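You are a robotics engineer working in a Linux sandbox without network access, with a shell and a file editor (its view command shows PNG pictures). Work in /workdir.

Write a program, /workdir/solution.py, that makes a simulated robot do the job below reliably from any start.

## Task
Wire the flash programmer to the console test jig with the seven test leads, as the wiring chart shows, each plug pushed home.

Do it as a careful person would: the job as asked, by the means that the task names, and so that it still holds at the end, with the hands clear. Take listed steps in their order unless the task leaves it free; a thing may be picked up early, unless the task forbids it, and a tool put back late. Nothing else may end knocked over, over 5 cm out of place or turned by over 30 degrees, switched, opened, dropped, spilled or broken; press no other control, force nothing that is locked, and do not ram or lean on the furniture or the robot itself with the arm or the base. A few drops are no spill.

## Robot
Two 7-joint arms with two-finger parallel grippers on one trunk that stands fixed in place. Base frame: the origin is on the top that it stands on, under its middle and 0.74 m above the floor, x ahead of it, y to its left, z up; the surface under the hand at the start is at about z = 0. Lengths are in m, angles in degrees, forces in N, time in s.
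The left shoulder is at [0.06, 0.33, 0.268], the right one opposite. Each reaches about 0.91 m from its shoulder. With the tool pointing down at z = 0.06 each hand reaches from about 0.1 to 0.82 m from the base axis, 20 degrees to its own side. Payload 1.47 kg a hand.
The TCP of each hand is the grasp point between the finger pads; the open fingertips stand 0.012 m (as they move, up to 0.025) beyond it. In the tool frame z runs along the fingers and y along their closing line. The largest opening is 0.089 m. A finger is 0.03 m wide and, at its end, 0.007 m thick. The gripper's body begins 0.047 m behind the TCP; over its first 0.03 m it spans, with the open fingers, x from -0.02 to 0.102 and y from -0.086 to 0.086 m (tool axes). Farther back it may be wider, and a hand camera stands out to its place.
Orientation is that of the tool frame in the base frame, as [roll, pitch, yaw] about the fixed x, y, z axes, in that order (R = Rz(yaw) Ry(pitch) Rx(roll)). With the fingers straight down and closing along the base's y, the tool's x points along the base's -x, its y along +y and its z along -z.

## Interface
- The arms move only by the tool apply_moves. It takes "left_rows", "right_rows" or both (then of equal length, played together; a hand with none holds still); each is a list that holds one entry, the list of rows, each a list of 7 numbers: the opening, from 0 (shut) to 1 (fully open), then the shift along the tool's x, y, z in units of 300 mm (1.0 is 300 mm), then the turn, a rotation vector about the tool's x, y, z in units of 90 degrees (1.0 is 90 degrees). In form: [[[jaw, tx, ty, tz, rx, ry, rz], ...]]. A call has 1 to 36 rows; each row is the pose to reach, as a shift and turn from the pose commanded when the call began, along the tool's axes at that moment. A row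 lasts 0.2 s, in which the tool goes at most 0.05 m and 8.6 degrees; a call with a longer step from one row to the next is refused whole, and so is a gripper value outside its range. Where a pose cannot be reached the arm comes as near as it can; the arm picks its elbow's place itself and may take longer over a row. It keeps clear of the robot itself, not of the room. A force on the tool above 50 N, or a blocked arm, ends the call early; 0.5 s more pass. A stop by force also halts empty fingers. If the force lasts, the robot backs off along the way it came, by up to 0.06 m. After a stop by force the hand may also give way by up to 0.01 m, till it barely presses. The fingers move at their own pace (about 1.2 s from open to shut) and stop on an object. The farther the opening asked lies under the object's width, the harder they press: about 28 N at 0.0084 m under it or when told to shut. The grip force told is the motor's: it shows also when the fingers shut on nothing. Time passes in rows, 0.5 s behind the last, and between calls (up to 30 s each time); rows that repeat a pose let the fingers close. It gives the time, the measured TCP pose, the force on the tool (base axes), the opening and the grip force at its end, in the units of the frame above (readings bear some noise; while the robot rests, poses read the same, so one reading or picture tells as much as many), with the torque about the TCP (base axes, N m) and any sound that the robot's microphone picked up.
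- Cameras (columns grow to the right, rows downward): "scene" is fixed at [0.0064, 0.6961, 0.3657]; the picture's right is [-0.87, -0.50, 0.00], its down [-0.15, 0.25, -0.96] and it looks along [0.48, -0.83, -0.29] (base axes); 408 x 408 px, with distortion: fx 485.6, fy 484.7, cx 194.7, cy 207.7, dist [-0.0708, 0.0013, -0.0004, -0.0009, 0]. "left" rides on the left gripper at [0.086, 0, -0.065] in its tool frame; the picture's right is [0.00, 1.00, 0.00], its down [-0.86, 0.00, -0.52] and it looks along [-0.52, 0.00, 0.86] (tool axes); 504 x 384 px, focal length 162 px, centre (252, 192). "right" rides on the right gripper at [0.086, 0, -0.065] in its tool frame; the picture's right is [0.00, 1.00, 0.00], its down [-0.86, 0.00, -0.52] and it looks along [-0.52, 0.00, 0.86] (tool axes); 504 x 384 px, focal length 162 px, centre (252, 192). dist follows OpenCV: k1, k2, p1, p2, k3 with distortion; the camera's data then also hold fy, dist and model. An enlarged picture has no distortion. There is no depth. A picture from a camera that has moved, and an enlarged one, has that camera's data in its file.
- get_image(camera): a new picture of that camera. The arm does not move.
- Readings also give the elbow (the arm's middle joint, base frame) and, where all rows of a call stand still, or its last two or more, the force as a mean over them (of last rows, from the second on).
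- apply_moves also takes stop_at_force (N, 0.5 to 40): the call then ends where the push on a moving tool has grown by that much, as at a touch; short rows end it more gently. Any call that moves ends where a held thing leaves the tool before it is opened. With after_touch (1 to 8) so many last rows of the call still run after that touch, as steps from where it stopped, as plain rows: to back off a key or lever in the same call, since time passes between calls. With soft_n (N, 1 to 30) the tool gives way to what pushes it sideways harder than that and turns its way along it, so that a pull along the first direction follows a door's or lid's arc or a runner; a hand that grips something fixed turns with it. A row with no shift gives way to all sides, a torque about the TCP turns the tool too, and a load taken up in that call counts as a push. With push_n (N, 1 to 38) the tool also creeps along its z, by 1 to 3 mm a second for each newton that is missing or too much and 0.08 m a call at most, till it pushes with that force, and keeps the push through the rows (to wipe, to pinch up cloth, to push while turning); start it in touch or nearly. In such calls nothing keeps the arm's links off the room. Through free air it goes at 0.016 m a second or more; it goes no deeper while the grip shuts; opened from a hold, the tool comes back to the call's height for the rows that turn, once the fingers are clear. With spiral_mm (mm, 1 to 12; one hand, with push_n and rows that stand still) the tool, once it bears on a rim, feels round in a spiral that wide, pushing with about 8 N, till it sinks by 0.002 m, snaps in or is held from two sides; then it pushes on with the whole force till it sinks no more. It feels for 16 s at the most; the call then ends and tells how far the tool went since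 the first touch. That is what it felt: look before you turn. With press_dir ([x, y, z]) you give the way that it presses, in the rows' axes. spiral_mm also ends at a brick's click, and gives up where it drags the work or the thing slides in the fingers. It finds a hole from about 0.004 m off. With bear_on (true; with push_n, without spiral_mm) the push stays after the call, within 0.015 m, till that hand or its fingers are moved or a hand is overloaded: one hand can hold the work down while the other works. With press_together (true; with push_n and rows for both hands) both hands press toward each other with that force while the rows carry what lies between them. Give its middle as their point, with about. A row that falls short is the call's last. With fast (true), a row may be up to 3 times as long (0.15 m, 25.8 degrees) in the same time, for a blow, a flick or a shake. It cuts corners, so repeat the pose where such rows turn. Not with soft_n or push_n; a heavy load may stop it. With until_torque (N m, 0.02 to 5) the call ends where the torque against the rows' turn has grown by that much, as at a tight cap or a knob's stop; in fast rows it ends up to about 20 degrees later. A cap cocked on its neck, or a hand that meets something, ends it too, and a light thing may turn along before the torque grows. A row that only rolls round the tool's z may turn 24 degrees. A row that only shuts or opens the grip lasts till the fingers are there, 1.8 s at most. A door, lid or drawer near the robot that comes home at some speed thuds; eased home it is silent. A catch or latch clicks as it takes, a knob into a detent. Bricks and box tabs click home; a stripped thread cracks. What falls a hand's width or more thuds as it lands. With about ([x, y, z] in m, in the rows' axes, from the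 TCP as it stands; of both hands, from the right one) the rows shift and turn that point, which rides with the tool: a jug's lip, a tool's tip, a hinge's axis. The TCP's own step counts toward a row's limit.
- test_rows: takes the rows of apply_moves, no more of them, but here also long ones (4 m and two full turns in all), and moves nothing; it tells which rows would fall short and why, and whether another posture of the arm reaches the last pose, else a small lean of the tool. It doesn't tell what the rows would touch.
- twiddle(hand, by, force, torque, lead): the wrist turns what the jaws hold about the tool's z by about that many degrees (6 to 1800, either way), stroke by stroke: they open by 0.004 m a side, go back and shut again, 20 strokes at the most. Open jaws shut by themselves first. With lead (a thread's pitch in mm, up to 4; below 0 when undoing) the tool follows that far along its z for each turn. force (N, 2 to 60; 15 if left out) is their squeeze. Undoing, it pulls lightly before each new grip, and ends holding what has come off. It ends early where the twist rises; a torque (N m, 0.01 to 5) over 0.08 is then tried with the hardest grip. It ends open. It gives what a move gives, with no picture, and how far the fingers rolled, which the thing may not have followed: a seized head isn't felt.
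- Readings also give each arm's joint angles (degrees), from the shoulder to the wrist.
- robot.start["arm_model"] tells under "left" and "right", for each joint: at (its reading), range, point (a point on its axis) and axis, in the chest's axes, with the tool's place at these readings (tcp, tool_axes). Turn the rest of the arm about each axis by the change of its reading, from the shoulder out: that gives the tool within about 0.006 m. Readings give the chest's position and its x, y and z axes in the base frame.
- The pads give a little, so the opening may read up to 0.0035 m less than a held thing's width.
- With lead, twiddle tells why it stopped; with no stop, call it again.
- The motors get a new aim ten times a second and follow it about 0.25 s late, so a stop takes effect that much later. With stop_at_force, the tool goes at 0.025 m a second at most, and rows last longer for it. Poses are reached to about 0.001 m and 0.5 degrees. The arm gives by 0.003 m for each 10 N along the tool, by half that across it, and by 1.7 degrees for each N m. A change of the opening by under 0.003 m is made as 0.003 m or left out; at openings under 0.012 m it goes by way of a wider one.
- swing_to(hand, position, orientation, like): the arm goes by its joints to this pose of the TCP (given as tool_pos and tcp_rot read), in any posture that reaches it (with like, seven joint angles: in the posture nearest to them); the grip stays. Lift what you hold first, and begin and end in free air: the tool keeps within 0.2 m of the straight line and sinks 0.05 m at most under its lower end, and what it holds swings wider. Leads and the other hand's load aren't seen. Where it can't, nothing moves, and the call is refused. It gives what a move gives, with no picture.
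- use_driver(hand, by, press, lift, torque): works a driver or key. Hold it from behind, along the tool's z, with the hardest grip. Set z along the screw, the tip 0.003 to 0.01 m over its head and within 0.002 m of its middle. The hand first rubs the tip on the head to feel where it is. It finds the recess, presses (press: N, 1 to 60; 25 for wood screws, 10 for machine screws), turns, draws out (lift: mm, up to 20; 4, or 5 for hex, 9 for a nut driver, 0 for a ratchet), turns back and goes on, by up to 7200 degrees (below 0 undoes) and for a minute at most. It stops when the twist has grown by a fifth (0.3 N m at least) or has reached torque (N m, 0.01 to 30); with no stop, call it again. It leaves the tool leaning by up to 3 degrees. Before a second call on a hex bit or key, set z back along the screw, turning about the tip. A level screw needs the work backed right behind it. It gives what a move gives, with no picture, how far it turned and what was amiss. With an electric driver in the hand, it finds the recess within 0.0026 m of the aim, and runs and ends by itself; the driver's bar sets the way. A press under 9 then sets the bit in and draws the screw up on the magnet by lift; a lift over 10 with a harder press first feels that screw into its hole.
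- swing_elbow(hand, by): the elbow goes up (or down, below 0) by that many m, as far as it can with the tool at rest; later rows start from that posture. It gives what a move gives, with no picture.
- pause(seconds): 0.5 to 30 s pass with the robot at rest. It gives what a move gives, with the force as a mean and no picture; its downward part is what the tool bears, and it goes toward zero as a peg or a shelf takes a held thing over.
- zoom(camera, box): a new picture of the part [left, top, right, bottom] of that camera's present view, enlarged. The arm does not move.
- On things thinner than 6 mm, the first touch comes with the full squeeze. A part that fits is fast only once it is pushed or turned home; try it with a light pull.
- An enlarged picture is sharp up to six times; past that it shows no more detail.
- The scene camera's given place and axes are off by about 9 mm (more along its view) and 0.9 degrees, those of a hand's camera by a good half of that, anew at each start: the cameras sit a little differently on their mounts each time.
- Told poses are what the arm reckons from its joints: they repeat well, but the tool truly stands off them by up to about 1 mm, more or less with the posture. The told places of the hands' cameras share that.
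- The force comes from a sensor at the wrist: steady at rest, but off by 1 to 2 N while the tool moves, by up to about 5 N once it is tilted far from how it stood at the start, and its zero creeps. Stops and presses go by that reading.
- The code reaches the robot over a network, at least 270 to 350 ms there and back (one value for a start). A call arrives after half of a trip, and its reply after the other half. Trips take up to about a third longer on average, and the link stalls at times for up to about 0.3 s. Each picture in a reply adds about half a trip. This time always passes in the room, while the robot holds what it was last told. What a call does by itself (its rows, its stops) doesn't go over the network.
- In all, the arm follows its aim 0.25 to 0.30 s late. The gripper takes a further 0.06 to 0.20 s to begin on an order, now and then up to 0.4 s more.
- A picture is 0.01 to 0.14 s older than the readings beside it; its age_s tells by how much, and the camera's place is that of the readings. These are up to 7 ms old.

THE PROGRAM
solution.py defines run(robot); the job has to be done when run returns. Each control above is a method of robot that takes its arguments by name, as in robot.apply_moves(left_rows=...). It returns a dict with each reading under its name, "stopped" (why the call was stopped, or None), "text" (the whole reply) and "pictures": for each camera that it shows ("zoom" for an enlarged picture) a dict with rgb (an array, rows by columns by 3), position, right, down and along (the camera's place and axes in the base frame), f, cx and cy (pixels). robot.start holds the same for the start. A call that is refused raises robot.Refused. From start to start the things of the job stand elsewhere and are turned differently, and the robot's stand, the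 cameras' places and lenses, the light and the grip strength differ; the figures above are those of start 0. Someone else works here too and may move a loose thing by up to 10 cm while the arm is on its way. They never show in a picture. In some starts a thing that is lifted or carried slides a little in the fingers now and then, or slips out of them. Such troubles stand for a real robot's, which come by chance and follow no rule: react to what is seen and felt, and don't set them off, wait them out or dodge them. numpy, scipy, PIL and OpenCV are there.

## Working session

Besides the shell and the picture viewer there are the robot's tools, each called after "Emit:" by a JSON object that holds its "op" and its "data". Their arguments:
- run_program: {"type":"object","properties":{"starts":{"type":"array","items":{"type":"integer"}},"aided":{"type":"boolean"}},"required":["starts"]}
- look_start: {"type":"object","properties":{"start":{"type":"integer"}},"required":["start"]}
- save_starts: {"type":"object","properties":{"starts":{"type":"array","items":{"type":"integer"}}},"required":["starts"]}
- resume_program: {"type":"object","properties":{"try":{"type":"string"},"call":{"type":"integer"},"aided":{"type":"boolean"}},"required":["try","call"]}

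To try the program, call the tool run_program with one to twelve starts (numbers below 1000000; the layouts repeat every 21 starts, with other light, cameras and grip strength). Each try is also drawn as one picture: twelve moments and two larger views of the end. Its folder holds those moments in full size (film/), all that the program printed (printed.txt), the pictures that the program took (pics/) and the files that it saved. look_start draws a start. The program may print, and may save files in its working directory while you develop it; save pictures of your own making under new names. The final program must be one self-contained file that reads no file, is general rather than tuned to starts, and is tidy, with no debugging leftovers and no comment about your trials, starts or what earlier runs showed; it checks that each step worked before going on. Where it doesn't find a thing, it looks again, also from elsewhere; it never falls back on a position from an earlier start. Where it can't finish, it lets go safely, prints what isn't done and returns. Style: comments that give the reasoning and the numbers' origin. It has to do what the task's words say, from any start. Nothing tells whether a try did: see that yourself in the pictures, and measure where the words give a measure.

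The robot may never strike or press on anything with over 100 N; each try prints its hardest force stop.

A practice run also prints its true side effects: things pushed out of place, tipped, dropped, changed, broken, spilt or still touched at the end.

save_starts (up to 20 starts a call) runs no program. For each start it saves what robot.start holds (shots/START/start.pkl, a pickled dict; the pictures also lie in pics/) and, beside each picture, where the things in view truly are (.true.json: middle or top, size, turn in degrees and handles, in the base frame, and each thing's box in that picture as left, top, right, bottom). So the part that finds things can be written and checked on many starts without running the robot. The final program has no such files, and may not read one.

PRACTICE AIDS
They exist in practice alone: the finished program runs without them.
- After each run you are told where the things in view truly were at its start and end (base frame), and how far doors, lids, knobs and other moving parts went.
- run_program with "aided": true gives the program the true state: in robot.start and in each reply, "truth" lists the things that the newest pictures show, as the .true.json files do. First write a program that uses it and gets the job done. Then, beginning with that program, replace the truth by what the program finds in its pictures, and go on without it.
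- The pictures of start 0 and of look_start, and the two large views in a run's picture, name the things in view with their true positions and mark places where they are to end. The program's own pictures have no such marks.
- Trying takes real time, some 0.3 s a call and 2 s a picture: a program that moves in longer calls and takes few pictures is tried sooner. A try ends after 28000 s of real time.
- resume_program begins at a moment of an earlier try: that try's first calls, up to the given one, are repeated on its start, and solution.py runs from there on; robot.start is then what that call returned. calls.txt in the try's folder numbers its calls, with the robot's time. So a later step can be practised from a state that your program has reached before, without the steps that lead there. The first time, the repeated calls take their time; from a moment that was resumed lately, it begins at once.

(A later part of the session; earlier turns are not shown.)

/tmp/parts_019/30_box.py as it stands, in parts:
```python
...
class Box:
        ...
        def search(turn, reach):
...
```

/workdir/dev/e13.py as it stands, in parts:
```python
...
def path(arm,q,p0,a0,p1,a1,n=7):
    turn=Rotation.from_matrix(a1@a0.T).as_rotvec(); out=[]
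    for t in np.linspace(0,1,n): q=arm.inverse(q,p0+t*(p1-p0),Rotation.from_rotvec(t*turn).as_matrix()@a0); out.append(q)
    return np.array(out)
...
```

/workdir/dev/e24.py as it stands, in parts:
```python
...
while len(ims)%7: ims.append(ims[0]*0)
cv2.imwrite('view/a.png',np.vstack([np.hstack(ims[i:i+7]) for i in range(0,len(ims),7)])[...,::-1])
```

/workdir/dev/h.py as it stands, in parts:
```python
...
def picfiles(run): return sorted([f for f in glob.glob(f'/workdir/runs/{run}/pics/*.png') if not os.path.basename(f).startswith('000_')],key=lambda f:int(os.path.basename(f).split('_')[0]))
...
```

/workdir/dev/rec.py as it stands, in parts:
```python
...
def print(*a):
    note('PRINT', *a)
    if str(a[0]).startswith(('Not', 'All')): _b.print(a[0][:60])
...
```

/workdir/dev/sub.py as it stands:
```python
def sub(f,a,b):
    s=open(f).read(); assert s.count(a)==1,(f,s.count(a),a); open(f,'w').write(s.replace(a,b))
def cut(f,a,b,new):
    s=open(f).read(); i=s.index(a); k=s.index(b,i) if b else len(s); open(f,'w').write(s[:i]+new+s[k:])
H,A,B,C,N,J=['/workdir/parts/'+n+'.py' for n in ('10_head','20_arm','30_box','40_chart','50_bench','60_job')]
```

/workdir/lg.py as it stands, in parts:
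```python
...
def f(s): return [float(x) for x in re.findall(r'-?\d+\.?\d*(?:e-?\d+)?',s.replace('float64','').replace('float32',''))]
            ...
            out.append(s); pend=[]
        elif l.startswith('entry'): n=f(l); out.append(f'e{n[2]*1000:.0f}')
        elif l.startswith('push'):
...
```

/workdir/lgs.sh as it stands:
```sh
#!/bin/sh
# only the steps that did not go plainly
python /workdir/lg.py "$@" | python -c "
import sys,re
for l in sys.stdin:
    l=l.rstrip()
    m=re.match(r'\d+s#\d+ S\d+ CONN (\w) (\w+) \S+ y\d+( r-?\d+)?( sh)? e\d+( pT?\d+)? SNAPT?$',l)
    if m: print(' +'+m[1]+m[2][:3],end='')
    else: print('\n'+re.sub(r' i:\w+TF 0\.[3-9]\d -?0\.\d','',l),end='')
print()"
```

Emit:
{"op": "run_program", "data": {"starts": [149,150,151,153,154,155,156,159,160,164,165,167]}}

```text
start 149: the program ran to its end; ended at 1013 s after 368 calls; force stops 0; side effects: none; picture: runs/022_start149/film.png
truly, at the start (base frame, m): black test lead middle [0.314, -0.01, 0.002]; black test plug middle [0.303, 0.22, 0.006], turned 97.0 degrees; black test plug middle [0.324, -0.24, 0.006], turned 77.0 degrees; red test lead middle [0.195, 0.013, 0.002]; red test plug middle [0.154, 0.233, 0.006], turned 109.0 degrees; red test plug middle [0.238, -0.21, 0.006], turned 100.0 degrees; orange test lead middle [0.416, -0.149, 0.003]; orange test plug middle [0.4, 0.08, 0.006], turned 94.0 degrees; orange test plug middle [0.432, -0.378, 0.006], turned 117.0 degrees; yellow test lead middle [0.275, -0.119, 0.002]; yellow test plug middle [0.272, 0.11, 0.006], turned 80.0 degrees; yellow test plug middle [0.272, -0.348, 0.006], turned 83.0 degrees; green test lead middle [0.17, -0.038, 0.003]; green test plug middle [0.19, 0.189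, 0.006], turned 82.0 degrees; green test plug middle [0.153, -0.266, 0.006], turned 85.0 degrees; blue test lead middle [0.393, -0.052, 0.002]
truly, at the end (base frame, m): black test lead middle [0.35, -0.019, 0.013]; black test plug middle [0.445, 0.145, 0.03], turned 164.0 degrees; black test plug middle [0.434, -0.168, 0.03], turned 8.0 degrees; red test lead middle [0.329, 0.001, 0.014]; red test plug middle [0.445, 0.115, 0.03], turned 104.0 degrees; red test plug middle [0.433, -0.108, 0.03], turned 23.0 degrees; orange test lead middle [0.351, -0.07, 0.011]; orange test plug middle [0.445, 0.085, 0.03], turned -114.0 degrees; orange test plug middle [0.435, -0.228, 0.03], turned 24.0 degrees; yellow test lead middle [0.327, -0.047, 0.013]; yellow test plug middle [0.445, 0.055, 0.03], turned -118.0 degrees; yellow test plug middle [0.433, -0.138, 0.03], turned 13.0 degrees; green test lead middle [0.349, -0.13, 0.021]; green test plug middle [0.445, 0.025, 0.03], turned 165.0 degrees; green test plug middle [0.436, -0.288, 0.03], turned -91.0 degrees; blue test lead middle [0.342, -0.085, 0.011]
All fourteen plugs are home.

start 150: the program ran to its end; ended at 1031 s after 394 calls; force stops 0; side effects: none; picture: runs/022_start150/film.png
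truly, at the start (base frame, m): black test lead middle [0.255, 0.069, 0.002]; black test plug middle [0.226, 0.297, 0.006], turned 123.0 degrees; black test plug middle [0.297, -0.157, 0.006], turned 46.0 degrees; red test lead middle [0.17, -0.088, 0.002]; red test plug middle [0.182, 0.142, 0.006], turned 80.0 degrees; red test plug middle [0.16, -0.317, 0.006], turned 70.0 degrees; orange test lead middle [0.354, -0.034, 0.002]; orange test plug middle [0.364, 0.196, 0.006], turned 84.0 degrees; orange test plug middle [0.344, -0.264, 0.006], turned 98.0 degrees; yellow test lead middle [0.274, -0.151, 0.002]; yellow test plug middle [0.214, 0.07, 0.006], turned 99.0 degrees; yellow test plug middle [0.338, -0.371, 0.006], turned -81.0 degrees; green test lead middle [0.102, 0.026, 0.002]; green test plug middle [0.035, 0.246, 0.006], turned 149.0 degrees; green test plug middle [0.179, -0.191, 0.006], turned 111.0 degrees; blue test lead middle [0.319, -0.06, 0.003]
truly, at the end (base frame, m): black test lead middle [0.296, 0.045, 0.012]; black test plug middle [0.397, 0.196, 0.03], turned -143.0 degrees; black test plug middle [0.373, -0.12, 0.03], turned 11.0 degrees; red test lead middle [0.279, 0.056, 0.013]; red test plug middle [0.397, 0.166, 0.03], turned 144.0 degrees; red test plug middle [0.38, -0.06, 0.03], turned 40.0 degrees; orange test lead middle [0.31, -0.009, 0.013]; orange test plug middle [0.396, 0.136, 0.03], turned -110.0 degrees; orange test plug middle [0.366, -0.179, 0.03], turned -81.0 degrees; yellow test lead middle [0.287, 0.013, 0.01]; yellow test plug middle [0.396, 0.106, 0.03], turned -99.0 degrees; yellow test plug middle [0.376, -0.09, 0.03], turned -103.0 degrees; green test lead middle [0.291, -0.075, 0.015]; green test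 plug middle [0.396, 0.076, 0.03], turned 77.0 degrees; green test plug middle [0.36, -0.239, 0.03], turned 2.0 degrees; blue test lead middle [0.29, -0.055, 0.01]
All fourteen plugs are home.

start 151: the program ran to its end; ended at 994 s after 363 calls; force stops 0; side effects: none; picture: runs/022_start151/film.png
truly, at the start (base frame, m): black test lead middle [0.372, 0.013, 0.003]; black test plug middle [0.396, 0.239, 0.006], turned 54.0 degrees; black test plug middle [0.346, -0.214, 0.006], turned 83.0 degrees; red test lead middle [0.285, -0.168, 0.002]; red test plug middle [0.247, 0.059, 0.006], turned 94.0 degrees; red test plug middle [0.324, -0.394, 0.006], turned 104.0 degrees; orange test lead middle [0.368, 0.008, 0.002]; orange test plug middle [0.349, 0.237, 0.006], turned 97.0 degrees; orange test plug middle [0.385, -0.221, 0.006], turned 106.0 degrees; yellow test lead middle [0.213, -0.027, 0.002]; yellow test plug middle [0.252, 0.199, 0.006], turned 68.0 degrees; yellow test plug middle [0.173, -0.252, 0.006], turned 73.0 degrees; green test lead middle [0.192, -0.12, 0.003]; green test plug middle [0.158, 0.106, 0.006], turned 137.0 degrees; green test plug middle [0.227, -0.347, 0.006], turned 121.0 degrees; blue test lead middle [0.406, -0.076, 0.002]
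truly, at the end (base frame, m): black test lead middle [0.352, -0.014, 0.014]; black test plug middle [0.445, 0.145, 0.03], turned 174.0 degrees; black test plug middle [0.435, -0.177, 0.03], turned -44.0 degrees; red test lead middle [0.339, -0.014, 0.012]; red test plug middle [0.445, 0.115, 0.03], turned -179.0 degrees; red test plug middle [0.438, -0.117, 0.03], turned -44.0 degrees; orange test lead middle [0.354, -0.067, 0.014]; orange test plug middle [0.445, 0.085, 0.03], turned -132.0 degrees; orange test plug middle [0.433, -0.237, 0.03], turned -56.0 degrees; yellow test lead middle [0.328, -0.042, 0.014]; yellow test plug middle [0.445, 0.055, 0.03], turned -136.0 degrees; yellow test plug middle [0.437, -0.147, 0.03], turned -90.0 degrees; green test lead middle [0.349, -0.134, 0.019]; green test plug middle [0.445, 0.025, 0.03], turned -173.0 degrees; green test plug middle [0.431, -0.297, 0.03], turned -40.0 degrees; blue test lead middle [0.349, -0.066, 0.013]
All fourteen plugs are home.

start 153: the program ran to its end; ended at 1170 s after 440 calls; force stops 0; side effects: none; picture: runs/022_start153/film.png
truly, at the start (base frame, m): black test lead middle [0.335, -0.07, 0.002]; black test plug middle [0.373, 0.156, 0.006], turned 83.0 degrees; black test plug middle [0.295, -0.296, 0.006], turned -40.0 degrees; red test lead middle [0.194, 0.008, 0.002]; red test plug middle [0.195, 0.238, 0.006], turned 86.0 degrees; red test plug middle [0.195, -0.222, 0.006], turned 96.0 degrees; orange test lead middle [0.353, 0.018, 0.003]; orange test plug middle [0.345, 0.244, 0.006], turned 112.0 degrees; orange test plug middle [0.345, -0.204, 0.006], turned 115.0 degrees; yellow test lead middle [0.222, 0.108, 0.002]; yellow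 test plug middle [0.233, 0.338, 0.006], turned 66.0 degrees; yellow test plug middle [0.212, -0.122, 0.006], turned 89.0 degrees; green test lead middle [0.146, -0.005, 0.002]; green test plug middle [0.162, 0.224, 0.006], turned 104.0 degrees; blue test lead middle [0.31, 0.02, 0.003]; blue test plug middle [0.306, 0.25, 0.006], turned 175.0 degrees
truly, at the end (base frame, m): black test lead middle [0.3, 0.081, 0.013]; black test plug middle [0.395, 0.245, 0.03], turned 125.0 degrees; black test plug middle [0.366, -0.088, 0.03], turned 97.0 degrees; red test lead middle [0.275, 0.099, 0.013]; red test plug middle [0.395, 0.215, 0.03], turned 168.0 degrees; red test plug middle [0.369, -0.028, 0.03], turned 21.0 degrees; orange test lead middle [0.299, 0.018, 0.013]; orange test plug middle [0.395, 0.185, 0.03], turned -149.0 degrees; orange test plug middle [0.364, -0.148, 0.03], turned -28.0 degrees; yellow test lead middle [0.271, 0.057, 0.012]; yellow test plug middle [0.395, 0.155, 0.03], turned -105.0 degrees; yellow test plug middle [0.368, -0.058, 0.03], turned 52.0 degrees; green test lead middle [0.294, -0.038, 0.021]; green test plug middle [0.395, 0.125, 0.03], turned 172.0 degrees; green test plug middle [0.361, -0.208, 0.03], turned 123.0 degrees; blue test lead middle [0.3, 0.002, 0.016]
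All fourteen plugs are home.

start 154: the program ran to its end; ended at 965 s after 356 calls; force stops 0; side effects: none; picture: runs/022_start154/film.png
truly, at the start (base frame, m): black test lead middle [0.336, 0.061, 0.002]; black test plug middle [0.333, 0.29, 0.006], turned 92.0 degrees; black test plug middle [0.336, -0.167, 0.006], turned 88.0 degrees; red test lead middle [0.244, 0.008, 0.002]; red test plug middle [0.245, 0.238, 0.006], turned 86.0 degrees; red test plug middle [0.245, -0.222, 0.006], turned 96.0 degrees; orange test lead middle [0.387, 0.107, 0.002]; orange test plug middle [0.388, 0.337, 0.006], turned 86.0 degrees; orange test plug middle [0.385, -0.123, 0.006], turned 100.0 degrees; yellow test lead middle [0.192, 0.108, 0.002]; yellow test plug middle [0.199, 0.337, 0.006], turned 69.0 degrees; yellow test plug middle [0.185, -0.122, 0.006], turned 96.0 degrees; green test lead middle [0.174, 0.026, 0.003]; green test plug middle [0.174, 0.247, 0.006], turned 135.0 degrees; green test plug middle [0.216, -0.197, 0.006], turned -10.0 degrees; blue test lead middle [0.412, -0.044, 0.002]
truly, at the end (base frame, m): black test lead middle [0.348, 0.081, 0.012]; black test plug middle [0.445, 0.245, 0.03], turned -134.0 degrees; black test plug middle [0.418, -0.081, 0.03], turned -8.0 degrees; red test lead middle [0.323, 0.098, 0.012]; red test plug middle [0.445, 0.215, 0.03], turned -142.0 degrees; red test plug middle [0.413, -0.022, 0.03], turned -27.0 degrees; orange test lead middle [0.36, 0.03, 0.013]; orange test plug middle [0.445, 0.185, 0.03], turned -113.0 degrees; orange test plug middle [0.423, -0.141, 0.03], turned -63.0 degrees; yellow test lead middle [0.319, 0.051, 0.014]; yellow test plug middle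 [0.445, 0.155, 0.03], turned -157.0 degrees; yellow test plug middle [0.415, -0.052, 0.03], turned 42.0 degrees; green test lead middle [0.351, -0.039, 0.021]; green test plug middle [0.445, 0.125, 0.03], turned 107.0 degrees; green test plug middle [0.428, -0.201, 0.03], turned 41.0 degrees; blue test lead middle [0.348, 0.008, 0.012]
All fourteen plugs are home.

start 155: the program ran to its end; ended at 970 s after 363 calls; force stops 0; side effects: none; picture: runs/022_start155/film.png
truly, at the start (base frame, m): black test lead middle [0.25, 0.163, 0.002]; black test plug middle [0.217, 0.39, 0.006], turned -92.0 degrees; black test plug middle [0.28, -0.065, 0.006], turned -55.0 degrees; red test lead middle [0.186, 0.011, 0.002]; red test plug middle [0.196, 0.24, 0.006], turned 83.0 degrees; orange test lead middle [0.368, 0.11, 0.003]; orange test plug middle [0.38, 0.338, 0.006], turned 83.0 degrees; orange test plug middle [0.356, -0.119, 0.006], turned 85.0 degrees; yellow test lead middle [0.224, 0.066, 0.002]; yellow test plug middle [0.225, 0.295, 0.006], turned 71.0 degrees; green test lead middle [0.154, 0.02, 0.002]; green test plug middle [0.166, 0.25, 0.006], turned 105.0 degrees; blue test lead middle [0.348, 0.013, 0.002]; blue test plug middle [0.325, 0.24, 0.006], turned 103.0 degrees; blue test plug middle [0.374, -0.212, 0.006], turned 61.0 degrees; white test lead middle [0.335, -0.026, 0.004]
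truly, at the end (base frame, m): black test lead middle [0.296, 0.136, 0.016]; black test plug middle [0.395, 0.295, 0.03], turned 166.0 degrees; black test plug middle [0.381, -0.02, 0.03], turned 39.0 degrees; red test lead middle [0.281, 0.159, 0.015]; red test plug middle [0.395, 0.265, 0.03], turned 128.0 degrees; red test plug middle [0.389, 0.04, 0.03], turned 32.0 degrees; orange test lead middle [0.292, 0.081, 0.013]; orange test plug middle [0.395, 0.235, 0.03], turned 96.0 degrees; orange test plug middle [0.374, -0.079, 0.03], turned 44.0 degrees; yellow test lead middle [0.276, 0.115, 0.013]; yellow test plug middle [0.395, 0.205, 0.03], turned 136.0 degrees; yellow test plug middle [0.385, 0.01, 0.03], turned -43.0 degrees; green test lead middle [0.289, 0.026, 0.019]; green test plug middle [0.395, 0.175, 0.03], turned 130.0 degrees; green test plug middle [0.367, -0.139, 0.03], turned -54.0 degrees; blue test lead middle [0.284, 0.061, 0.011]
All fourteen plugs are home.

start 156: the program ran to its end; ended at 953 s after 356 calls; force stops 0; side effects: none; picture: runs/022_start156/film.png
truly, at the start (base frame, m): black test lead middle [0.335, 0.032, 0.002]; black test plug middle [0.335, 0.262, 0.006], turned 98.0 degrees; black test plug middle [0.335, -0.198, 0.006], turned 72.0 degrees; red test lead middle [0.213, 0.123, 0.003]; red test plug middle [0.233, 0.352, 0.006], turned 93.0 degrees; red test plug middle [0.193, -0.106, 0.006], turned 85.0 degrees; orange test lead middle [0.426, -0.035, 0.003]; orange test plug middle [0.421, 0.194, 0.006], turned 94.0 degrees; orange test plug middle [0.414, -0.263, 0.006], turned 118.0 degrees; yellow test lead middle [0.264, -0.008, 0.002]; yellow test plug middle [0.267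, 0.222, 0.006], turned 68.0 degrees; yellow test plug middle [0.262, -0.238, 0.006], turned 91.0 degrees; green test lead middle [0.192, -0.014, 0.002]; green test plug middle [0.169, 0.215, 0.006], turned 124.0 degrees; green test plug middle [0.213, -0.243, 0.006], turned 176.0 degrees; blue test lead middle [0.424, 0.04, 0.004]
truly, at the end (base frame, m): black test lead middle [0.36, 0.069, 0.011]; black test plug middle [0.445, 0.245, 0.03], turned 107.0 degrees; black test plug middle [0.431, -0.092, 0.03], turned -81.0 degrees; red test lead middle [0.332, 0.095, 0.013]; red test plug middle [0.445, 0.215, 0.03], turned 177.0 degrees; red test plug middle [0.431, -0.032, 0.03], turned 45.0 degrees; orange test lead middle [0.368, 0.009, 0.016]; orange test plug middle [0.445, 0.185, 0.03], turned -107.0 degrees; orange test plug middle [0.43, -0.152, 0.03], turned -77.0 degrees; yellow test lead middle [0.327, 0.045, 0.012]; yellow test plug middle [0.445, 0.155, 0.03], turned -154.0 degrees; yellow test plug middle [0.431, -0.062, 0.03], turned -35.0 degrees; green test lead middle [0.355, -0.04, 0.02]; green test plug middle [0.445, 0.125, 0.03], turned -109.0 degrees; green test plug middle [0.43, -0.212, 0.03], turned 31.0 degrees; blue test lead middle [0.334, 0.004, 0.012]
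All fourteen plugs are home.

start 159: the program ran to its end; ended at 929 s after 352 calls; force stops 0; side effects: none; picture: runs/022_start159/film.png
truly, at the start (base frame, m): black test lead middle [0.334, -0.068, 0.003]; black test plug middle [0.335, 0.163, 0.006], turned -91.0 degrees; black test plug middle [0.335, -0.298, 0.006], turned 92.0 degrees; red test lead middle [0.344, -0.174, 0.004]; red test plug middle [0.436, 0.022, 0.006], turned 49.0 degrees; red test plug middle [0.298, -0.395, 0.006], turned 113.0 degrees; orange test lead middle [0.393, -0.084, 0.002]; orange test plug middle [0.383, 0.145, 0.006], turned 97.0 degrees; orange test plug middle [0.395, -0.314, 0.006], turned 103.0 degrees; yellow test lead middle [0.252, -0.058, 0.002]; yellow test plug middle [0.243, 0.172, 0.006], turned 71.0 degrees; yellow test plug middle [0.262, -0.288, 0.006], turned 94.0 degrees; green test lead middle [0.165, -0.035, 0.002]; green test plug middle [0.124, 0.191, 0.006], turned 119.0 degrees; green test plug middle [0.207, -0.261, 0.006], turned 105.0 degrees; blue test lead middle [0.373, 0.008, 0.002]
truly, at the end (base frame, m): black test lead middle [0.34, -0.002, 0.013]; black test plug middle [0.445, 0.145, 0.03], turned -115.0 degrees; black test plug middle [0.421, -0.163, 0.03], turned 11.0 degrees; red test lead middle [0.337, -0.018, 0.013]; red test plug middle [0.445, 0.115, 0.03], turned -144.0 degrees; red test plug middle [0.428, -0.103, 0.03], turned -69.0 degrees; orange test lead middle [0.338, -0.06, 0.013]; orange test plug middle [0.445, 0.085, 0.03], turned -135.0 degrees; orange test plug middle [0.415, -0.223, 0.03], turned -8.0 degrees; yellow test lead middle [0.32, -0.033, 0.014]; yellow test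 plug middle [0.445, 0.055, 0.03], turned -165.0 degrees; yellow test plug middle [0.425, -0.133, 0.03], turned 39.0 degrees; green test lead middle [0.333, -0.123, 0.019]; green test plug middle [0.445, 0.025, 0.03], turned -162.0 degrees; green test plug middle [0.409, -0.282, 0.03], turned 17.0 degrees; blue test lead middle [0.374, -0.049, 0.01]
All fourteen plugs are home.

start 160: the program ran to its end; ended at 1014 s after 395 calls; force stops 0; side effects: none; picture: runs/022_start160/film.png
truly, at the start (base frame, m): black test lead middle [0.311, 0.004, 0.002]; black test plug middle [0.335, 0.233, 0.006], turned -148.0 degrees; black test plug middle [0.287, -0.225, 0.006], turned -3.0 degrees; red test lead middle [0.17, -0.016, 0.003]; red test plug middle [0.199, 0.209, 0.006], turned 75.0 degrees; red test plug middle [0.129, -0.24, 0.006], turned 101.0 degrees; orange test lead middle [0.358, -0.106, 0.002]; orange test plug middle [0.358, 0.124, 0.006], turned 87.0 degrees; orange test plug middle [0.358, -0.336, 0.006], turned 99.0 degrees; yellow test lead middle [0.224, -0.084, 0.002]; yellow test plug middle [0.225, 0.146, 0.006], turned 70.0 degrees; yellow test plug middle [0.225, -0.314, 0.006], turned 91.0 degrees; green test lead middle [0.142, -0.128, 0.002]; green test plug middle [0.115, 0.093, 0.006], turned 110.0 degrees; green test plug middle [0.165, -0.348, 0.006], turned 107.0 degrees; blue test lead middle [0.319, -0.105, 0.002]
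truly, at the end (base frame, m): black test lead middle [0.307, -0.022, 0.015]; black test plug middle [0.395, 0.145, 0.03], turned -126.0 degrees; black test plug middle [0.382, -0.191, 0.03], turned 19.0 degrees; red test lead middle [0.282, -0.006, 0.013]; red test plug middle [0.395, 0.115, 0.03], turned 143.0 degrees; red test plug middle [0.383, -0.131, 0.03], turned 63.0 degrees; orange test lead middle [0.308, -0.083, 0.012]; orange test plug middle [0.395, 0.085, 0.03], turned -178.0 degrees; orange test plug middle [0.381, -0.251, 0.03], turned -89.0 degrees; yellow test lead middle [0.278, -0.053, 0.013]; yellow test plug middle [0.395, 0.055, 0.03], turned 129.0 degrees; yellow test plug middle [0.382, -0.161, 0.03], turned -9.0 degrees; green test lead middle [0.304, -0.14, 0.021]; green test plug middle [0.395, 0.025, 0.03], turned 138.0 degrees; green test plug middle [0.381, -0.311, 0.03], turned -80.0 degrees; blue test lead middle [0.278, -0.105, 0.011]
All fourteen plugs are home.

start 164: the program ran to its end; ended at 912 s after 345 calls; force stops 0; side effects: none; picture: runs/022_start164/film.png
truly, at the start (base frame, m): black test lead middle [0.319, 0.091, 0.002]; black test plug middle [0.294, 0.32, 0.006], turned 134.0 degrees; black test plug middle [0.34, -0.138, 0.006], turned 80.0 degrees; red test lead middle [0.262, 0.091, 0.003]; red test plug middle [0.262, 0.319, 0.006], turned 56.0 degrees; red test plug middle [0.255, -0.137, 0.006], turned 42.0 degrees; orange test lead middle [0.395, 0.016, 0.002]; orange test plug middle [0.395, 0.246, 0.006], turned 88.0 degrees; orange test plug middle [0.395, -0.214, 0.006], turned 100.0 degrees; yellow test lead middle [0.261, 0.021, 0.002]; yellow test plug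 middle [0.252, 0.247, 0.006], turned 90.0 degrees; yellow test plug middle [0.265, -0.207, 0.006], turned 89.0 degrees; green test lead middle [0.215, 0.116, 0.002]; green test plug middle [0.229, 0.345, 0.006], turned 105.0 degrees; green test plug middle [0.201, -0.114, 0.006], turned 91.0 degrees; blue test lead middle [0.357, -0.016, 0.002]
truly, at the end (base frame, m): black test lead middle [0.346, 0.089, 0.015]; black test plug middle [0.445, 0.245, 0.03], turned -152.0 degrees; black test plug middle [0.424, -0.077, 0.03], turned -59.0 degrees; red test lead middle [0.329, 0.107, 0.014]; red test plug middle [0.445, 0.215, 0.03], turned 167.0 degrees; red test plug middle [0.431, -0.017, 0.03], turned -7.0 degrees; orange test lead middle [0.345, 0.032, 0.012]; orange test plug middle [0.445, 0.185, 0.03], turned -164.0 degrees; orange test plug middle [0.416, -0.137, 0.03], turned -66.0 degrees; yellow test lead middle [0.323, 0.058, 0.015]; yellow test plug middle [0.445, 0.155, 0.03], turned 99.0 degrees; yellow test plug middle [0.427, -0.047, 0.03], turned 20.0 degrees; green test lead middle [0.337, -0.028, 0.02]; green test plug middle [0.445, 0.125, 0.03], turned 105.0 degrees; green test plug middle [0.409, -0.196, 0.03], turned 56.0 degrees; blue test lead middle [0.323, 0.013, 0.011]
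All fourteen plugs are home.

start 165: the program ran to its end; ended at 1031 s after 386 calls; force stops 0; side effects: none; picture: runs/022_start165/film.png
truly, at the start (base frame, m): black test lead middle [0.332, -0.068, 0.003]; black test plug middle [0.335, 0.162, 0.006], turned 121.0 degrees; black test plug middle [0.325, -0.297, 0.006], turned 88.0 degrees; red test lead middle [0.16, 0.018, 0.002]; red test plug middle [0.147, 0.248, 0.006], turned 89.0 degrees; red test plug middle [0.174, -0.211, 0.006], turned 100.0 degrees; orange test lead middle [0.395, -0.084, 0.002]; orange test plug middle [0.395, 0.146, 0.006], turned 88.0 degrees; orange test plug middle [0.395, -0.314, 0.006], turned 100.0 degrees; yellow test lead middle [0.317, -0.173, 0.002]; yellow test plug middle [0.279, 0.054, 0.006], turned 82.0 degrees; yellow test plug middle [0.356, -0.399, 0.006], turned 102.0 degrees; green test lead middle [0.213, -0.106, 0.002]; green test plug middle [0.16, 0.118, 0.006], turned 122.0 degrees; green test plug middle [0.267, -0.329, 0.006], turned 108.0 degrees; blue test lead middle [0.366, -0.092, 0.002]
truly, at the end (base frame, m): black test lead middle [0.344, -0.015, 0.011]; black test plug middle [0.445, 0.145, 0.03], turned -121.0 degrees; black test plug middle [0.417, -0.168, 0.03], turned 11.0 degrees; red test lead middle [0.322, 0.005, 0.014]; red test plug middle [0.445, 0.115, 0.03], turned -165.0 degrees; red test plug middle [0.421, -0.108, 0.03], turned -20.0 degrees; orange test lead middle [0.341, -0.064, 0.012]; orange test plug middle [0.445, 0.085, 0.03], turned 117.0 degrees; orange test plug middle [0.414, -0.228, 0.03], turned -69.0 degrees; yellow test lead middle [0.335, -0.065, 0.015]; yellow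 test plug middle [0.445, 0.055, 0.03], turned -108.0 degrees; yellow test plug middle [0.419, -0.138, 0.03], turned -97.0 degrees; green test lead middle [0.334, -0.126, 0.018]; green test plug middle [0.445, 0.025, 0.03], turned 106.0 degrees; green test plug middle [0.41, -0.288, 0.03], turned -81.0 degrees; blue test lead middle [0.324, -0.073, 0.011]
All fourteen plugs are home.

start 167: the program ran to its end; ended at 983 s after 373 calls; force stops 0; side effects: none; picture: runs/022_start167/film.png
truly, at the start (base frame, m): black test lead middle [0.257, 0.037, 0.002]; black test plug middle [0.218, 0.264, 0.006], turned 107.0 degrees; black test plug middle [0.295, -0.19, 0.006], turned 81.0 degrees; red test lead middle [0.202, -0.119, 0.002]; red test plug middle [0.191, 0.11, 0.006], turned 76.0 degrees; red test plug middle [0.218, -0.349, 0.006], turned 87.0 degrees; orange test lead middle [0.312, 0.021, 0.002]; orange test plug middle [0.285, 0.246, 0.006], turned 100.0 degrees; orange test plug middle [0.335, -0.202, 0.006], turned 104.0 degrees; yellow test lead middle [0.145, 0.077, 0.003]; yellow test plug middle [0.163, 0.306, 0.006], turned 52.0 degrees; yellow test plug middle [0.135, -0.153, 0.006], turned 133.0 degrees; green test lead middle [0.142, -0.036, 0.002]; green test plug middle [0.162, -0.261, 0.006], turned 99.0 degrees; blue test lead middle [0.317, -0.042, 0.003]; blue test plug middle [0.317, 0.184, 0.006], turned 53.0 degrees
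truly, at the end (base frame, m): black test lead middle [0.302, 0.029, 0.016]; black test plug middle [0.395, 0.195, 0.03], turned -173.0 degrees; black test plug middle [0.371, -0.135, 0.03], turned 17.0 degrees; red test lead middle [0.276, 0.035, 0.012]; red test plug middle [0.395, 0.165, 0.03], turned -129.0 degrees; red test plug middle [0.363, -0.076, 0.03], turned 59.0 degrees; orange test lead middle [0.307, -0.033, 0.012]; orange test plug middle [0.395, 0.135, 0.03], turned -127.0 degrees; orange test plug middle [0.38, -0.195, 0.03], turned -34.0 degrees; yellow test lead middle [0.271, -0.003, 0.013]; yellow test plug middle [0.395, 0.105, 0.03], turned -140.0 degrees; yellow test plug middle [0.367, -0.106, 0.03], turned -6.0 degrees; green test lead middle [0.308, -0.094, 0.022]; green test plug middle [0.395, 0.075, 0.03], turned 132.0 degrees; green test plug middle [0.389, -0.254, 0.03], turned 39.0 degrees; blue test lead middle [0.277, -0.048, 0.011]
All fourteen plugs are home.
```

```bash
cd /workdir && rm -rf /tmp/parts_022 && cp -r parts /tmp/parts_022 && python - <<'E'
import sys; sys.path.insert(0,'dev')
from sub import *
sub('lg.py',"        elif l.startswith('entry')","        elif l.startswith('way ') and f(l)[0]: out.append(f'W{f(l)[0]*1000:.0f}')\n        elif l.startswith('entry')")
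E
./lgs.sh 022; python -m dev.mv 022; cat > dev/hk.py <<'E'
import sys,re,glob
for r in sorted(glob.glob(f'runs/{sys.argv[1]}*')):
  for l in open(r+'/log.txt'):
    m=re.match(r'\s+#(\d+) (apply|swing) (\w) t=\S+ real=\d+ cpu \S+ \[([^\]]*)\] \[([^\]]*)\] F \[([^\]]*)\] w (\S+)',l)
    if m:
        p=[float(x) for x in m[4].split(',')];F=[float(x) for x in m[6].split(',')];rot=[float(x) for x in m[5].split(',')]
        if p[2]>0.075 and abs(abs(rot[0])-180)<12 and abs(rot[1])<17 and sum(f*f for f in F)**.5>3.2 or re.search('its limit|blocked|left the tool',l): print(r[5:],m[1],m[2],m[3],p,F,m[7],l[l.find('stopped'):][:90] if 'stopped' in l else '')
E
python dev/hk.py 022
```

```text
== 022_start149 t=1013 real=2109 +lblu +rora +lora +rblu +rbla +lbla +rwhi +ryel +lyel +rred +lwhi +lgre
778s#280 S12 ng:redrea DRAW l red 0.179,0.157 ->0.20,0.11 +lred
886s#317 S14 ng:grerea DRAW r green 0.180,-0.168 ->0.23,-0.07
924s#330 S15 CONN r green 0.176,-0.170 y264 e7 SNAPT !!All fourteen plugs are home.
== 022_start150 t=1031 real=2401
35s#26 S0 ng:ora DRAW r orange 0.350,-0.031 ->0.19,0.07 +lora +ryel +lblu +rora +rgre +rblu +lwhi +lbla
554s#214 S9 uns:bla S10 unseen DRAW l black 0.243,0.094 ->0.26,0.15
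585s#226 S11 uns:bla S12 CONN l yellow 0.269,0.021 y42 W6 !!lead in left hand did not come along put0.31,0.12 !!Laying yellow plug down where it is: lead in left hand did not come along
620s#238 S13 ng:yelcov DRAW l yellow 0.211,-0.010 ->0.14,-0.01 +rbla
698s#267 S15 ng:yelcro DRAW l yellow 0.206,0.004 ->0.23,0.16 +lyel +rwhi +lred +rred
952s#360 S20 CONN l green 0.104,0.096 y150 e6 SNAP !!All fourteen plugs are home.
== 022_start151 t=994 real=2085 +rblu +lblu +lbla
210s#86 S3 ng:ora CONN l orange 0.348,0.235 y96 e5 SNAP
269s#106 S4 ng:ora DRAW r orange 0.386,-0.087 ->0.35,0.06 !!lead in right hand did not come along
298s#115 S5 ng:orafai DRAW r orange 0.370,-0.037 ->0.34,-0.01 +rora +rbla +rred +lwhi +rwhi +lyel +lred
738s#266 S13 CONN r green 0.228,-0.347 y276
  REFUSED swing_to it found no way there; nothing moved e6 SNAPT
809s#291 S14 ng:yelrea DRAW r yellow 0.184,-0.194 ->0.24,-0.16 +ryel
916s#328 S16 CONN l green 0.197,0.034 y138 e7 SNAP !!All fourteen plugs are home.
== 022_start153 t=1170 real=2368
37s#26 S0 ng:ora DRAW r orange 0.335,0.055 ->0.27,0.07 +rora +lbla
170s#75 S3 ng:ora DRAW l orange 0.274,-0.015 ->0.28,-0.06
196s#84 S4 ng:blacro DRAW r black 0.331,-0.045 ->0.25,0.06 +lora
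277s#113 S6 ng:blu CONN l blue 0.304,0.262 y54 e5 SNAP
335s#133 S7 ng:blu DRAW r blue 0.323,-0.103 ->0.30,0.06 +rblu
422s#162 S9 CONN r black 0.309,0.007 y18 W12 e8 p15 p17 SNAP(9) +lwhi +rwhi +lyel +ryel +lred +rred
883s#325 S16 ng:grerea DRAW l green 0.162,0.150 ->0.19,0.08 +lgre
989s#362 S18 ng:grerea DRAW r green 0.171,-0.138 ->0.18,-0.05
1027s#375 S19 CONN r green 0.161,-0.141 y258 e6 SNAPT i:blaTF 0.48 1.5 !!The black plug does not look quite home in jig.
1112s#413  PUSH r black 0.364,-0.089 p16 !!All fourteen plugs are home.
== 022_start154 t=964 real=2000 +lblu +rblu +lora
210s#86 S3 ng:oracro DRAW l orange 0.289,0.117 ->0.32,0.29 !!lead in left hand did not come along +rora +rwhi +lbla +rbla +lwhi +lred +rred +rgre
718s#263 S12 ng:yelrea CONN r yellow 0.186,-0.119 y264 e7 SNAP +lgre
838s#304 S14 ng:yelrea DRAW l yellow 0.206,0.234 ->0.25,0.20
874s#317 S15 CONN l yellow 0.218,0.249 y126 e7 SNAPT !!All fourteen plugs are home.
== 022_start155 t=970 real=2103
37s#26 S0 ng:oracro CONN l white 0.378,0.196 y78 r-10 e7 SNAP
90s#46 S1 ng:oracro CONN l orange 0.380,0.338 y78 r-10 e6 SNAP
146s#66 S2 ng:ora DRAW r orange 0.352,0.032 ->0.18,0.07 +rblu +lblu +rora +rwhi
397s#155 S7 CONN r black 0.250,-0.065 y276 W24 e6 SNAP +lbla +lyel +ryel +lred +rred
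779s#288 S13 ng:grerea DRAW l green 0.167,0.175 ->0.20,0.09 +lgre
885s#325 S15 CONN r green 0.157,-0.176 y252 e7 SNAPT !!All fourteen plugs are home.
== 022_start156 t=953 real=2181
37s#26 S0 ng:blu DRAW l blue 0.409,0.071 ->0.21,0.05 +rora +lwhi
188s#76 S3 CONN l blue 0.378,0.159 y24 W10 !!left hand met something on its way down
205s#83 S4 ng:blufai CONN r blue 0.354,-0.120 y336 e6 SNAP
256s#103 S5 ng:blufai DRAW l blue 0.301,0.110 ->0.28,0.00
284s#112 S6 CONN l orange 0.345,0.157 y66 W22 e6 SNAP +rbla +lbla +lblu +rwhi +lyel +ryel +lred +rgre +rred
876s#322 S16 CONN l green 0.181,0.133 y108 e7 SNAP !!All fourteen plugs are home.
== 022_start159 t=929 real=1942
37s#26 S0 ng:red DRAW r red 0.333,-0.140 ->0.29,-0.23
65s#35 S1 ng:ora DRAW r orange 0.388,-0.116 ->0.38,0.06 +lblu +rblu +rora +lora +lred +lbla +rbla +rred +lwhi +rwhi +ryel +lyel
785s#292 S14 CONN r green 0.207,-0.259 y282
  REFUSED swing_to it found no way there; nothing moved e6 SNAPT
852s#317 S15 CONN l green 0.159,0.069 y114 e6 SNAP !!All fourteen plugs are home.
== 022_start160 t=1014 real=2177 +rora
92s#47 S1 ng:oracro DRAW l orange 0.361,0.069 ->0.33,-0.06 +lora
172s#76 S3 ng:blu CONN r blue 0.303,-0.334 y270 e8 SNAP +lblu +lbla +lwhi
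393s#157 S7 CONN r black 0.285,-0.231 y264 W20 e0 e1 e1 e1 e1 e3 e1 e1 e1 !!pin did not find its socket in jig put0.26,-0.14 +rbla +rwhi +ryel +lyel +lred
778s#304 S13 ng:grerea CONN l green 0.113,0.090 y84 e6 SNAP
836s#324 S14 ng:grerea ng:redrea DRAW r red 0.202,-0.090 ->0.13,0.04 +rgre
932s#357 S16 CONN r red 0.212,-0.236 y216 e6 SNAPT !!All fourteen plugs are home.
== 022_start164 t=912 real=1926
36s#26 S0 ng:ora CONN l orange 0.395,0.246 y90 e6 SNAP
90s#46 S1 ng:ora DRAW r orange 0.390,-0.098 ->0.36,0.07 +rora +lblu +rblu +rbla +lwhi +rwhi +lbla +ryel +lred +rred +lyel +lgre
838s#311 S14 CONN r green 0.201,-0.124 y282 e7 SNAP !!All fourteen plugs are home.
== 022_start165 t=1031 real=2175
37s#26 S0 ng:ora DRAW r orange 0.390,-0.080 ->0.27,0.07 !!lead in right hand did not come along +lora +rora +rblu +ryel
291s#115 S5 ng:blucro DRAW l blue 0.369,0.105 ->0.35,0.06 +lblu +lbla +lyel
482s#185 S9 ng:blacro ng:whicro CONN l white 0.233,0.214 y96 e7 !!right hand fell short of its aim put0.32,0.09 +lwhi
615s#230 S11 ng:blacro ng:whicro DRAW r white 0.268,-0.208 ->0.25,-0.17 +rbla +rwhi +rgre +rred +lgre
943s#348 S17 CONN l red 0.163,0.182 y102 e5 SNAPT !!All fourteen plugs are home.
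== 022_start167 t=983 real=2019 +rora +lblu +rblu +lora +rbla +rwhi +lbla +rred +lred +lwhi
628s#239 S10 ng:yelrea CONN r yellow 0.135,-0.149 y264 e7 SNAPT
  REFUSED swing_to it found no way there; nothing moved
699s#264 S11 ng:yelrea DRAW l yellow 0.176,0.199 ->0.24,0.16 +lyel
804s#301 S13 ng:grerea DRAW r green 0.159,-0.171 ->0.22,-0.08 +rgre
910s#338 S15 CONN l green 0.151,0.088 y108 e7 SNAP !!All fourteen plugs are home.
149 
150 
151  S8r(2,-0,2)
153 
154 
155 
156 
159 
160 
164 
165 
167 
```

```bash
cd /workdir && g(){ awk "/SURVEY $2 /,/SURVEY $3 /" runs/$1/log.txt | grep -v "cand\|plan\| pic \|follow" | sed 's/real=[0-9]* cpu [0-9.]* //; s/ t=[0-9.]*//; s/apply //' | cut -c1-$4; echo; }; g 022_start165 9 10 420 | sed -n 17,30p; g 022_start132 19 20 10 2>/dev/null; g 019_start132 19 20 420 | grep -B2 "fell short"; g 022_start153 9 10 130 | grep -v "^  #"; grep "inspect ('black', 'right')" runs/022_start153/log.txt; g 022_start160 7 8 130 | grep -v "^  #";  g 022_start150 12 13 130; cat > dev/fin.py <<'E'
from dev.h import *
ims=[]
for d in sorted(glob.glob(f'runs/{sys.argv[1]}*')):
    r=d[5:]; fs=picfiles(r); row=[]
    for k in (-4,-2):
        im=P(r,k)['rgb']; h,w=im.shape[:2]
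        row.append(cv2.resize(im[::-1,::-1][int(h*.36):int(h*.80),int(w*.06):int(w*.94)],(420,160),interpolation=cv2.INTER_AREA))
    im=np.ascontiguousarray(np.hstack(row)); cv2.putText(im,r[9:],(2,155),0,0.6,(255,0,255),2); ims.append(im)
while len(ims)%2: ims.append(ims[0]*0)
cv2.imwrite('view/a.png',np.vstack([np.hstack(ims[i:i+2]) for i in range(0,len(ims),2)])[...,::-1])
E
python -m dev.fin 022
```

```text
refine programmer [ 0.0004 -0.0014 -0.3896] 5 1.0299
colour 30.7706 0.1647 0.3841
  #198 l [0.4135, -0.0343, 0.0518] [-179.8, -0.1, 179.4] F [0.1, 0.2, 0.1] w 0.0112 el 0.0978 j [-140, -63, 18] 
  #199 l [0.4282, -0.0346, 0.0509] [-180.0, -0.5, 179.4] F [-4.71, 1.43, -0.23] w 0.0112 el 0.0980 j [-139, -66, 18] 
entry 6 0.0010 0.0072 -0.0001 0.0003 [-4.71  1.43 -0.23]
  #200 r [0.4803, -0.164, 0.1654] [175.0, -43.0, 129.8] F [-0.3, 0.5, 0.5] w 0.0000 el -0.3150 j [39, 80, -142] ['right hand out of reach, approached as far as the arm can: row 8 (row 8: the arm would meet the other arm; sho']
  #201 l [0.4068, -0.0345, 0.0505] [-179.8, -0.1, 179.4] F [-0.1, 0.4, 0.1] w 0.0112 el 0.0890 j [-134, -64, 15] 
  #202 r [0.4805, -0.1639, 0.1668] [174.8, -42.9, 129.9] F [-0.1, 0.5, 0.5] w 0.0000 el -0.3151 j [39, 80, -142] ['right hand out of reach, approached as far as the arm can: row 1 (row 1: the arm would meet the other arm; sho']
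PRINT Trying again: the right hand fell short of its aim
put down [0.32   0.09   0.0055] 75.0000 2.0768
  #203 l [0.3173, 0.0824, 0.0425] [-179.8, 0.2, -104.9] F [0.2, 0.3, 0.0] w 0.0112 el 0.1060 j [-123, -53, 65] 
  #204 l [0.3175, 0.0824, 0.0294] [-179.8, 0.2, -104.9] F [0.3, 0.3, 0.2] w 0.0112 el 0.1020 j [-121, -51, 63] 
  #205 l [0.3555, 0.0355, 0.1411] [-179.7, 0.1, -105.0] F [0.4, 0.2, 0.2] w 0.0191 el 0.1031 j [-130, -70, 77] 
  #206 l [0.3762, 0.2375, 0.1395] [-179.8, 0.1, -104.9] F [0.1, 0.1, 0.0] w 0.0191 el 0.1790 j [-142, -58, 51] 

  #317 r [0.329, -0.0048, 0.0506] [180.0, 0.0, 166.7] F [0.7, -0.4, 0.5] w 0.0109 el -0.1081 j [-136, -53, 26] 
  #318 l [0.3769, 0.2387, 0.2921] [-179.9, -15.3, 179.8] F [-0.8, -0.2, -0.1] w 0.0000 el 0.3420 j [3, 90, -166] 
PRINT Trying again: the left hand fell short of its aim
SURVEY 9 h 5
STEP connect right [0.3089 0.0066 0.0055] [Grasp(middle=array([0.3089, 0.0066, 0.0055]), yaw=np.float64(18.0), roll=0, bold=False)
hover [(np.float32(0.8570631), array([0.312 , 0.006 , 0.0055]), np.float64(18.0))]
fit [0.3091 0.0058 0.0055] 24.5020
way 0.0120 False
press -0.0010 0.0107 [-1.22 -1.65  7.67]
refine jig [-0.0006  0.0002  0.093 ] 10 0.6626
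colour 42.7644 0.1241 0.1870
entry 2 0.0010 0.0076 0.0002 0.0009 [-2.17  0.05 -0.6 ]
hold [-0.0031  0.0012 -0.0066] [-2.62 -0.55 27.18] [  18.   23.    6.  124.   68.   56. -141.]
push 0 0.0100 0.0154 [-8.3   2.71 -5.4 ]  
push 0 0.0140 0.0172 [-15.2    0.91   1.83]  
push 9 0.0120 0.0160 [-8.87  0.93  1.04]  snap
eased 0.0158 [ 1.47  1.56 -3.55]
SURVEY 10 h 6

inspect ('black', 'right') True False 0.4796 0.0015
inspect ('black', 'right') True False 0.4694 -0.0003
SURVEY 7 h 6
STEP connect right [ 0.2848 -0.231   0.0055] [Grasp(middle=array([ 0.2848, -0.231 ,  0.0055]), yaw=np.float64(264.0), roll=0, bold
hover [(np.float32(0.7779852), array([ 0.2852, -0.227 ,  0.0055]), np.float64(258.0))]
fit [ 0.2854 -0.2249  0.0055] 262.9687
way 0.0200 False
press 0.0004 0.0113 [-3.77 -1.86 12.73]
refine jig [-0.0007  0.0001 -0.0186] 9 0.3139
colour 28.1950 0.2434 0.0979
entry 2 0.0010 0.0005 0.0000 0.0001 [-0.7  0.3 -0.2]
entry 2 -0.0020 0.0009 -0.0005 -0.0028 [ 0.2 -0.1 -0.4]
entry 2 0.0040 0.0009 0.0002 0.0033 [-0.7 -0.1  0. ]
entry 2 0.0010 0.0007 0.0020 0.0001 [-0.4  0.1 -0.2]
entry 2 0.0010 0.0006 -0.0028 0.0009 [-0.7  0.1  0.2]
entry 2 -0.0050 0.0026 -0.0001 -0.0050 [-0.2  0.3 -1.2]
entry 2 -0.0020 0.0009 0.0029 -0.0027 [-0.6 -0.3 -0.3]
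entry 2 -0.0020 0.0006 -0.0023 -0.0020 [-0.1 -0.2  0. ]
entry 2 0.0070 0.0006 -0.0001 0.0068 [-0.9  0.2  0.2]
PRINT Trying again: the pin did not find its socket in the jig
put down [ 0.26   -0.14    0.0055] -75.0000 1.9307
SURVEY 8 h 6

SURVEY 12 h 8
STEP connect left [0.2685 0.0207 0.0055] [Grasp(middle=array([0.2685, 0.0207, 0.0055]), yaw=np.float64(42.0), roll=0, bold=False),
  #227 l [0.2737, 0.0265, 0.0948] [179.9, -0.1, -138.0] F [-0.1, -0.3, -0.6] w 0.0185 el 0.3000 j [6, 38, -88] 
hover [(np.float32(0.99173623), array([0.271 , 0.023 , 0.0055]), np.float64(42.0))]
fit [0.2688 0.0211 0.0055] 40.4750
way 0.0060 False
  #229 l [0.2679, 0.0202, 0.0304] [179.9, -0.1, -139.3] F [0.0, -0.2, -0.2] w 0.0185 el 0.2740 j [-8, 26, -77] 
  #230 l [0.2635, 0.0158, 0.029] [179.9, -0.1, -139.3] F [0.1, 0.2, 0.1] w 0.0185 el 0.2720 j [-9, 25, -76] 
  #231 l [0.2636, 0.0154, 0.0282] [-179.7, 0.2, -139.7] F [-1.79, 2.67, 10.06] w 0.0113 el 0.2711 j [-10, 25, -75] 
press 0.0007 0.0113 [-1.79  2.67 10.06]
  #232 l [0.2638, 0.015, 0.0281] [-179.9, 0.4, -139.6] F [-1.8, 2.46, 9.99] w 0.0108 el 0.2708 j [-10, 25, -75] 
  #233 l [0.2641, 0.0145, 0.0339] [179.9, 0.3, -139.7] F [-0.2, 0.2, -0.4] w 0.0113 el 0.2730 j [-8, 26, -76] 
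  #234 l [0.3007, 0.0486, 0.087] [-179.7, -0.1, -156.0] F [0.1, -2.0, -0.8] w 0.0113 el 0.2998 j [4, 36, -110] ['stopped in row 11
PRINT Trying again: the lead in the left hand did not come along
put down [0.31   0.12   0.0055] 75.0000 1.9294
  #235 l [0.3002, 0.0517, 0.0866] [-179.7, -0.2, -152.5] F [-0.1, -2.4, -1.1] w 0.0113 el 0.3011 j [5, 36, -107] ['stopped in row 
PRINT Laying the yellow plug down where it is: the lead in the left hand did not come along
  #236 l [0.3002, 0.0513, 0.0311] [-179.8, -0.1, -152.5] F [-0.3, -0.7, -0.3] w 0.0113 el 0.2809 j [-5, 25, -100] ['stopped in row
  #237 l [0.3469, 0.0141, 0.1401] [-179.6, -0.1, -152.5] F [-0.3, 0.1, -0.3] w 0.0192 el 0.2940 j [1, 47, -106] 
  #238 swing l [0.3778, 0.2378, 0.2925] [-179.8, -15.4, -180.0] F [-0.2, 0.1, -0.6] w 0.0192 el 0.3391 j [3, 90, -167] 
SURVEY 13 h 8
```

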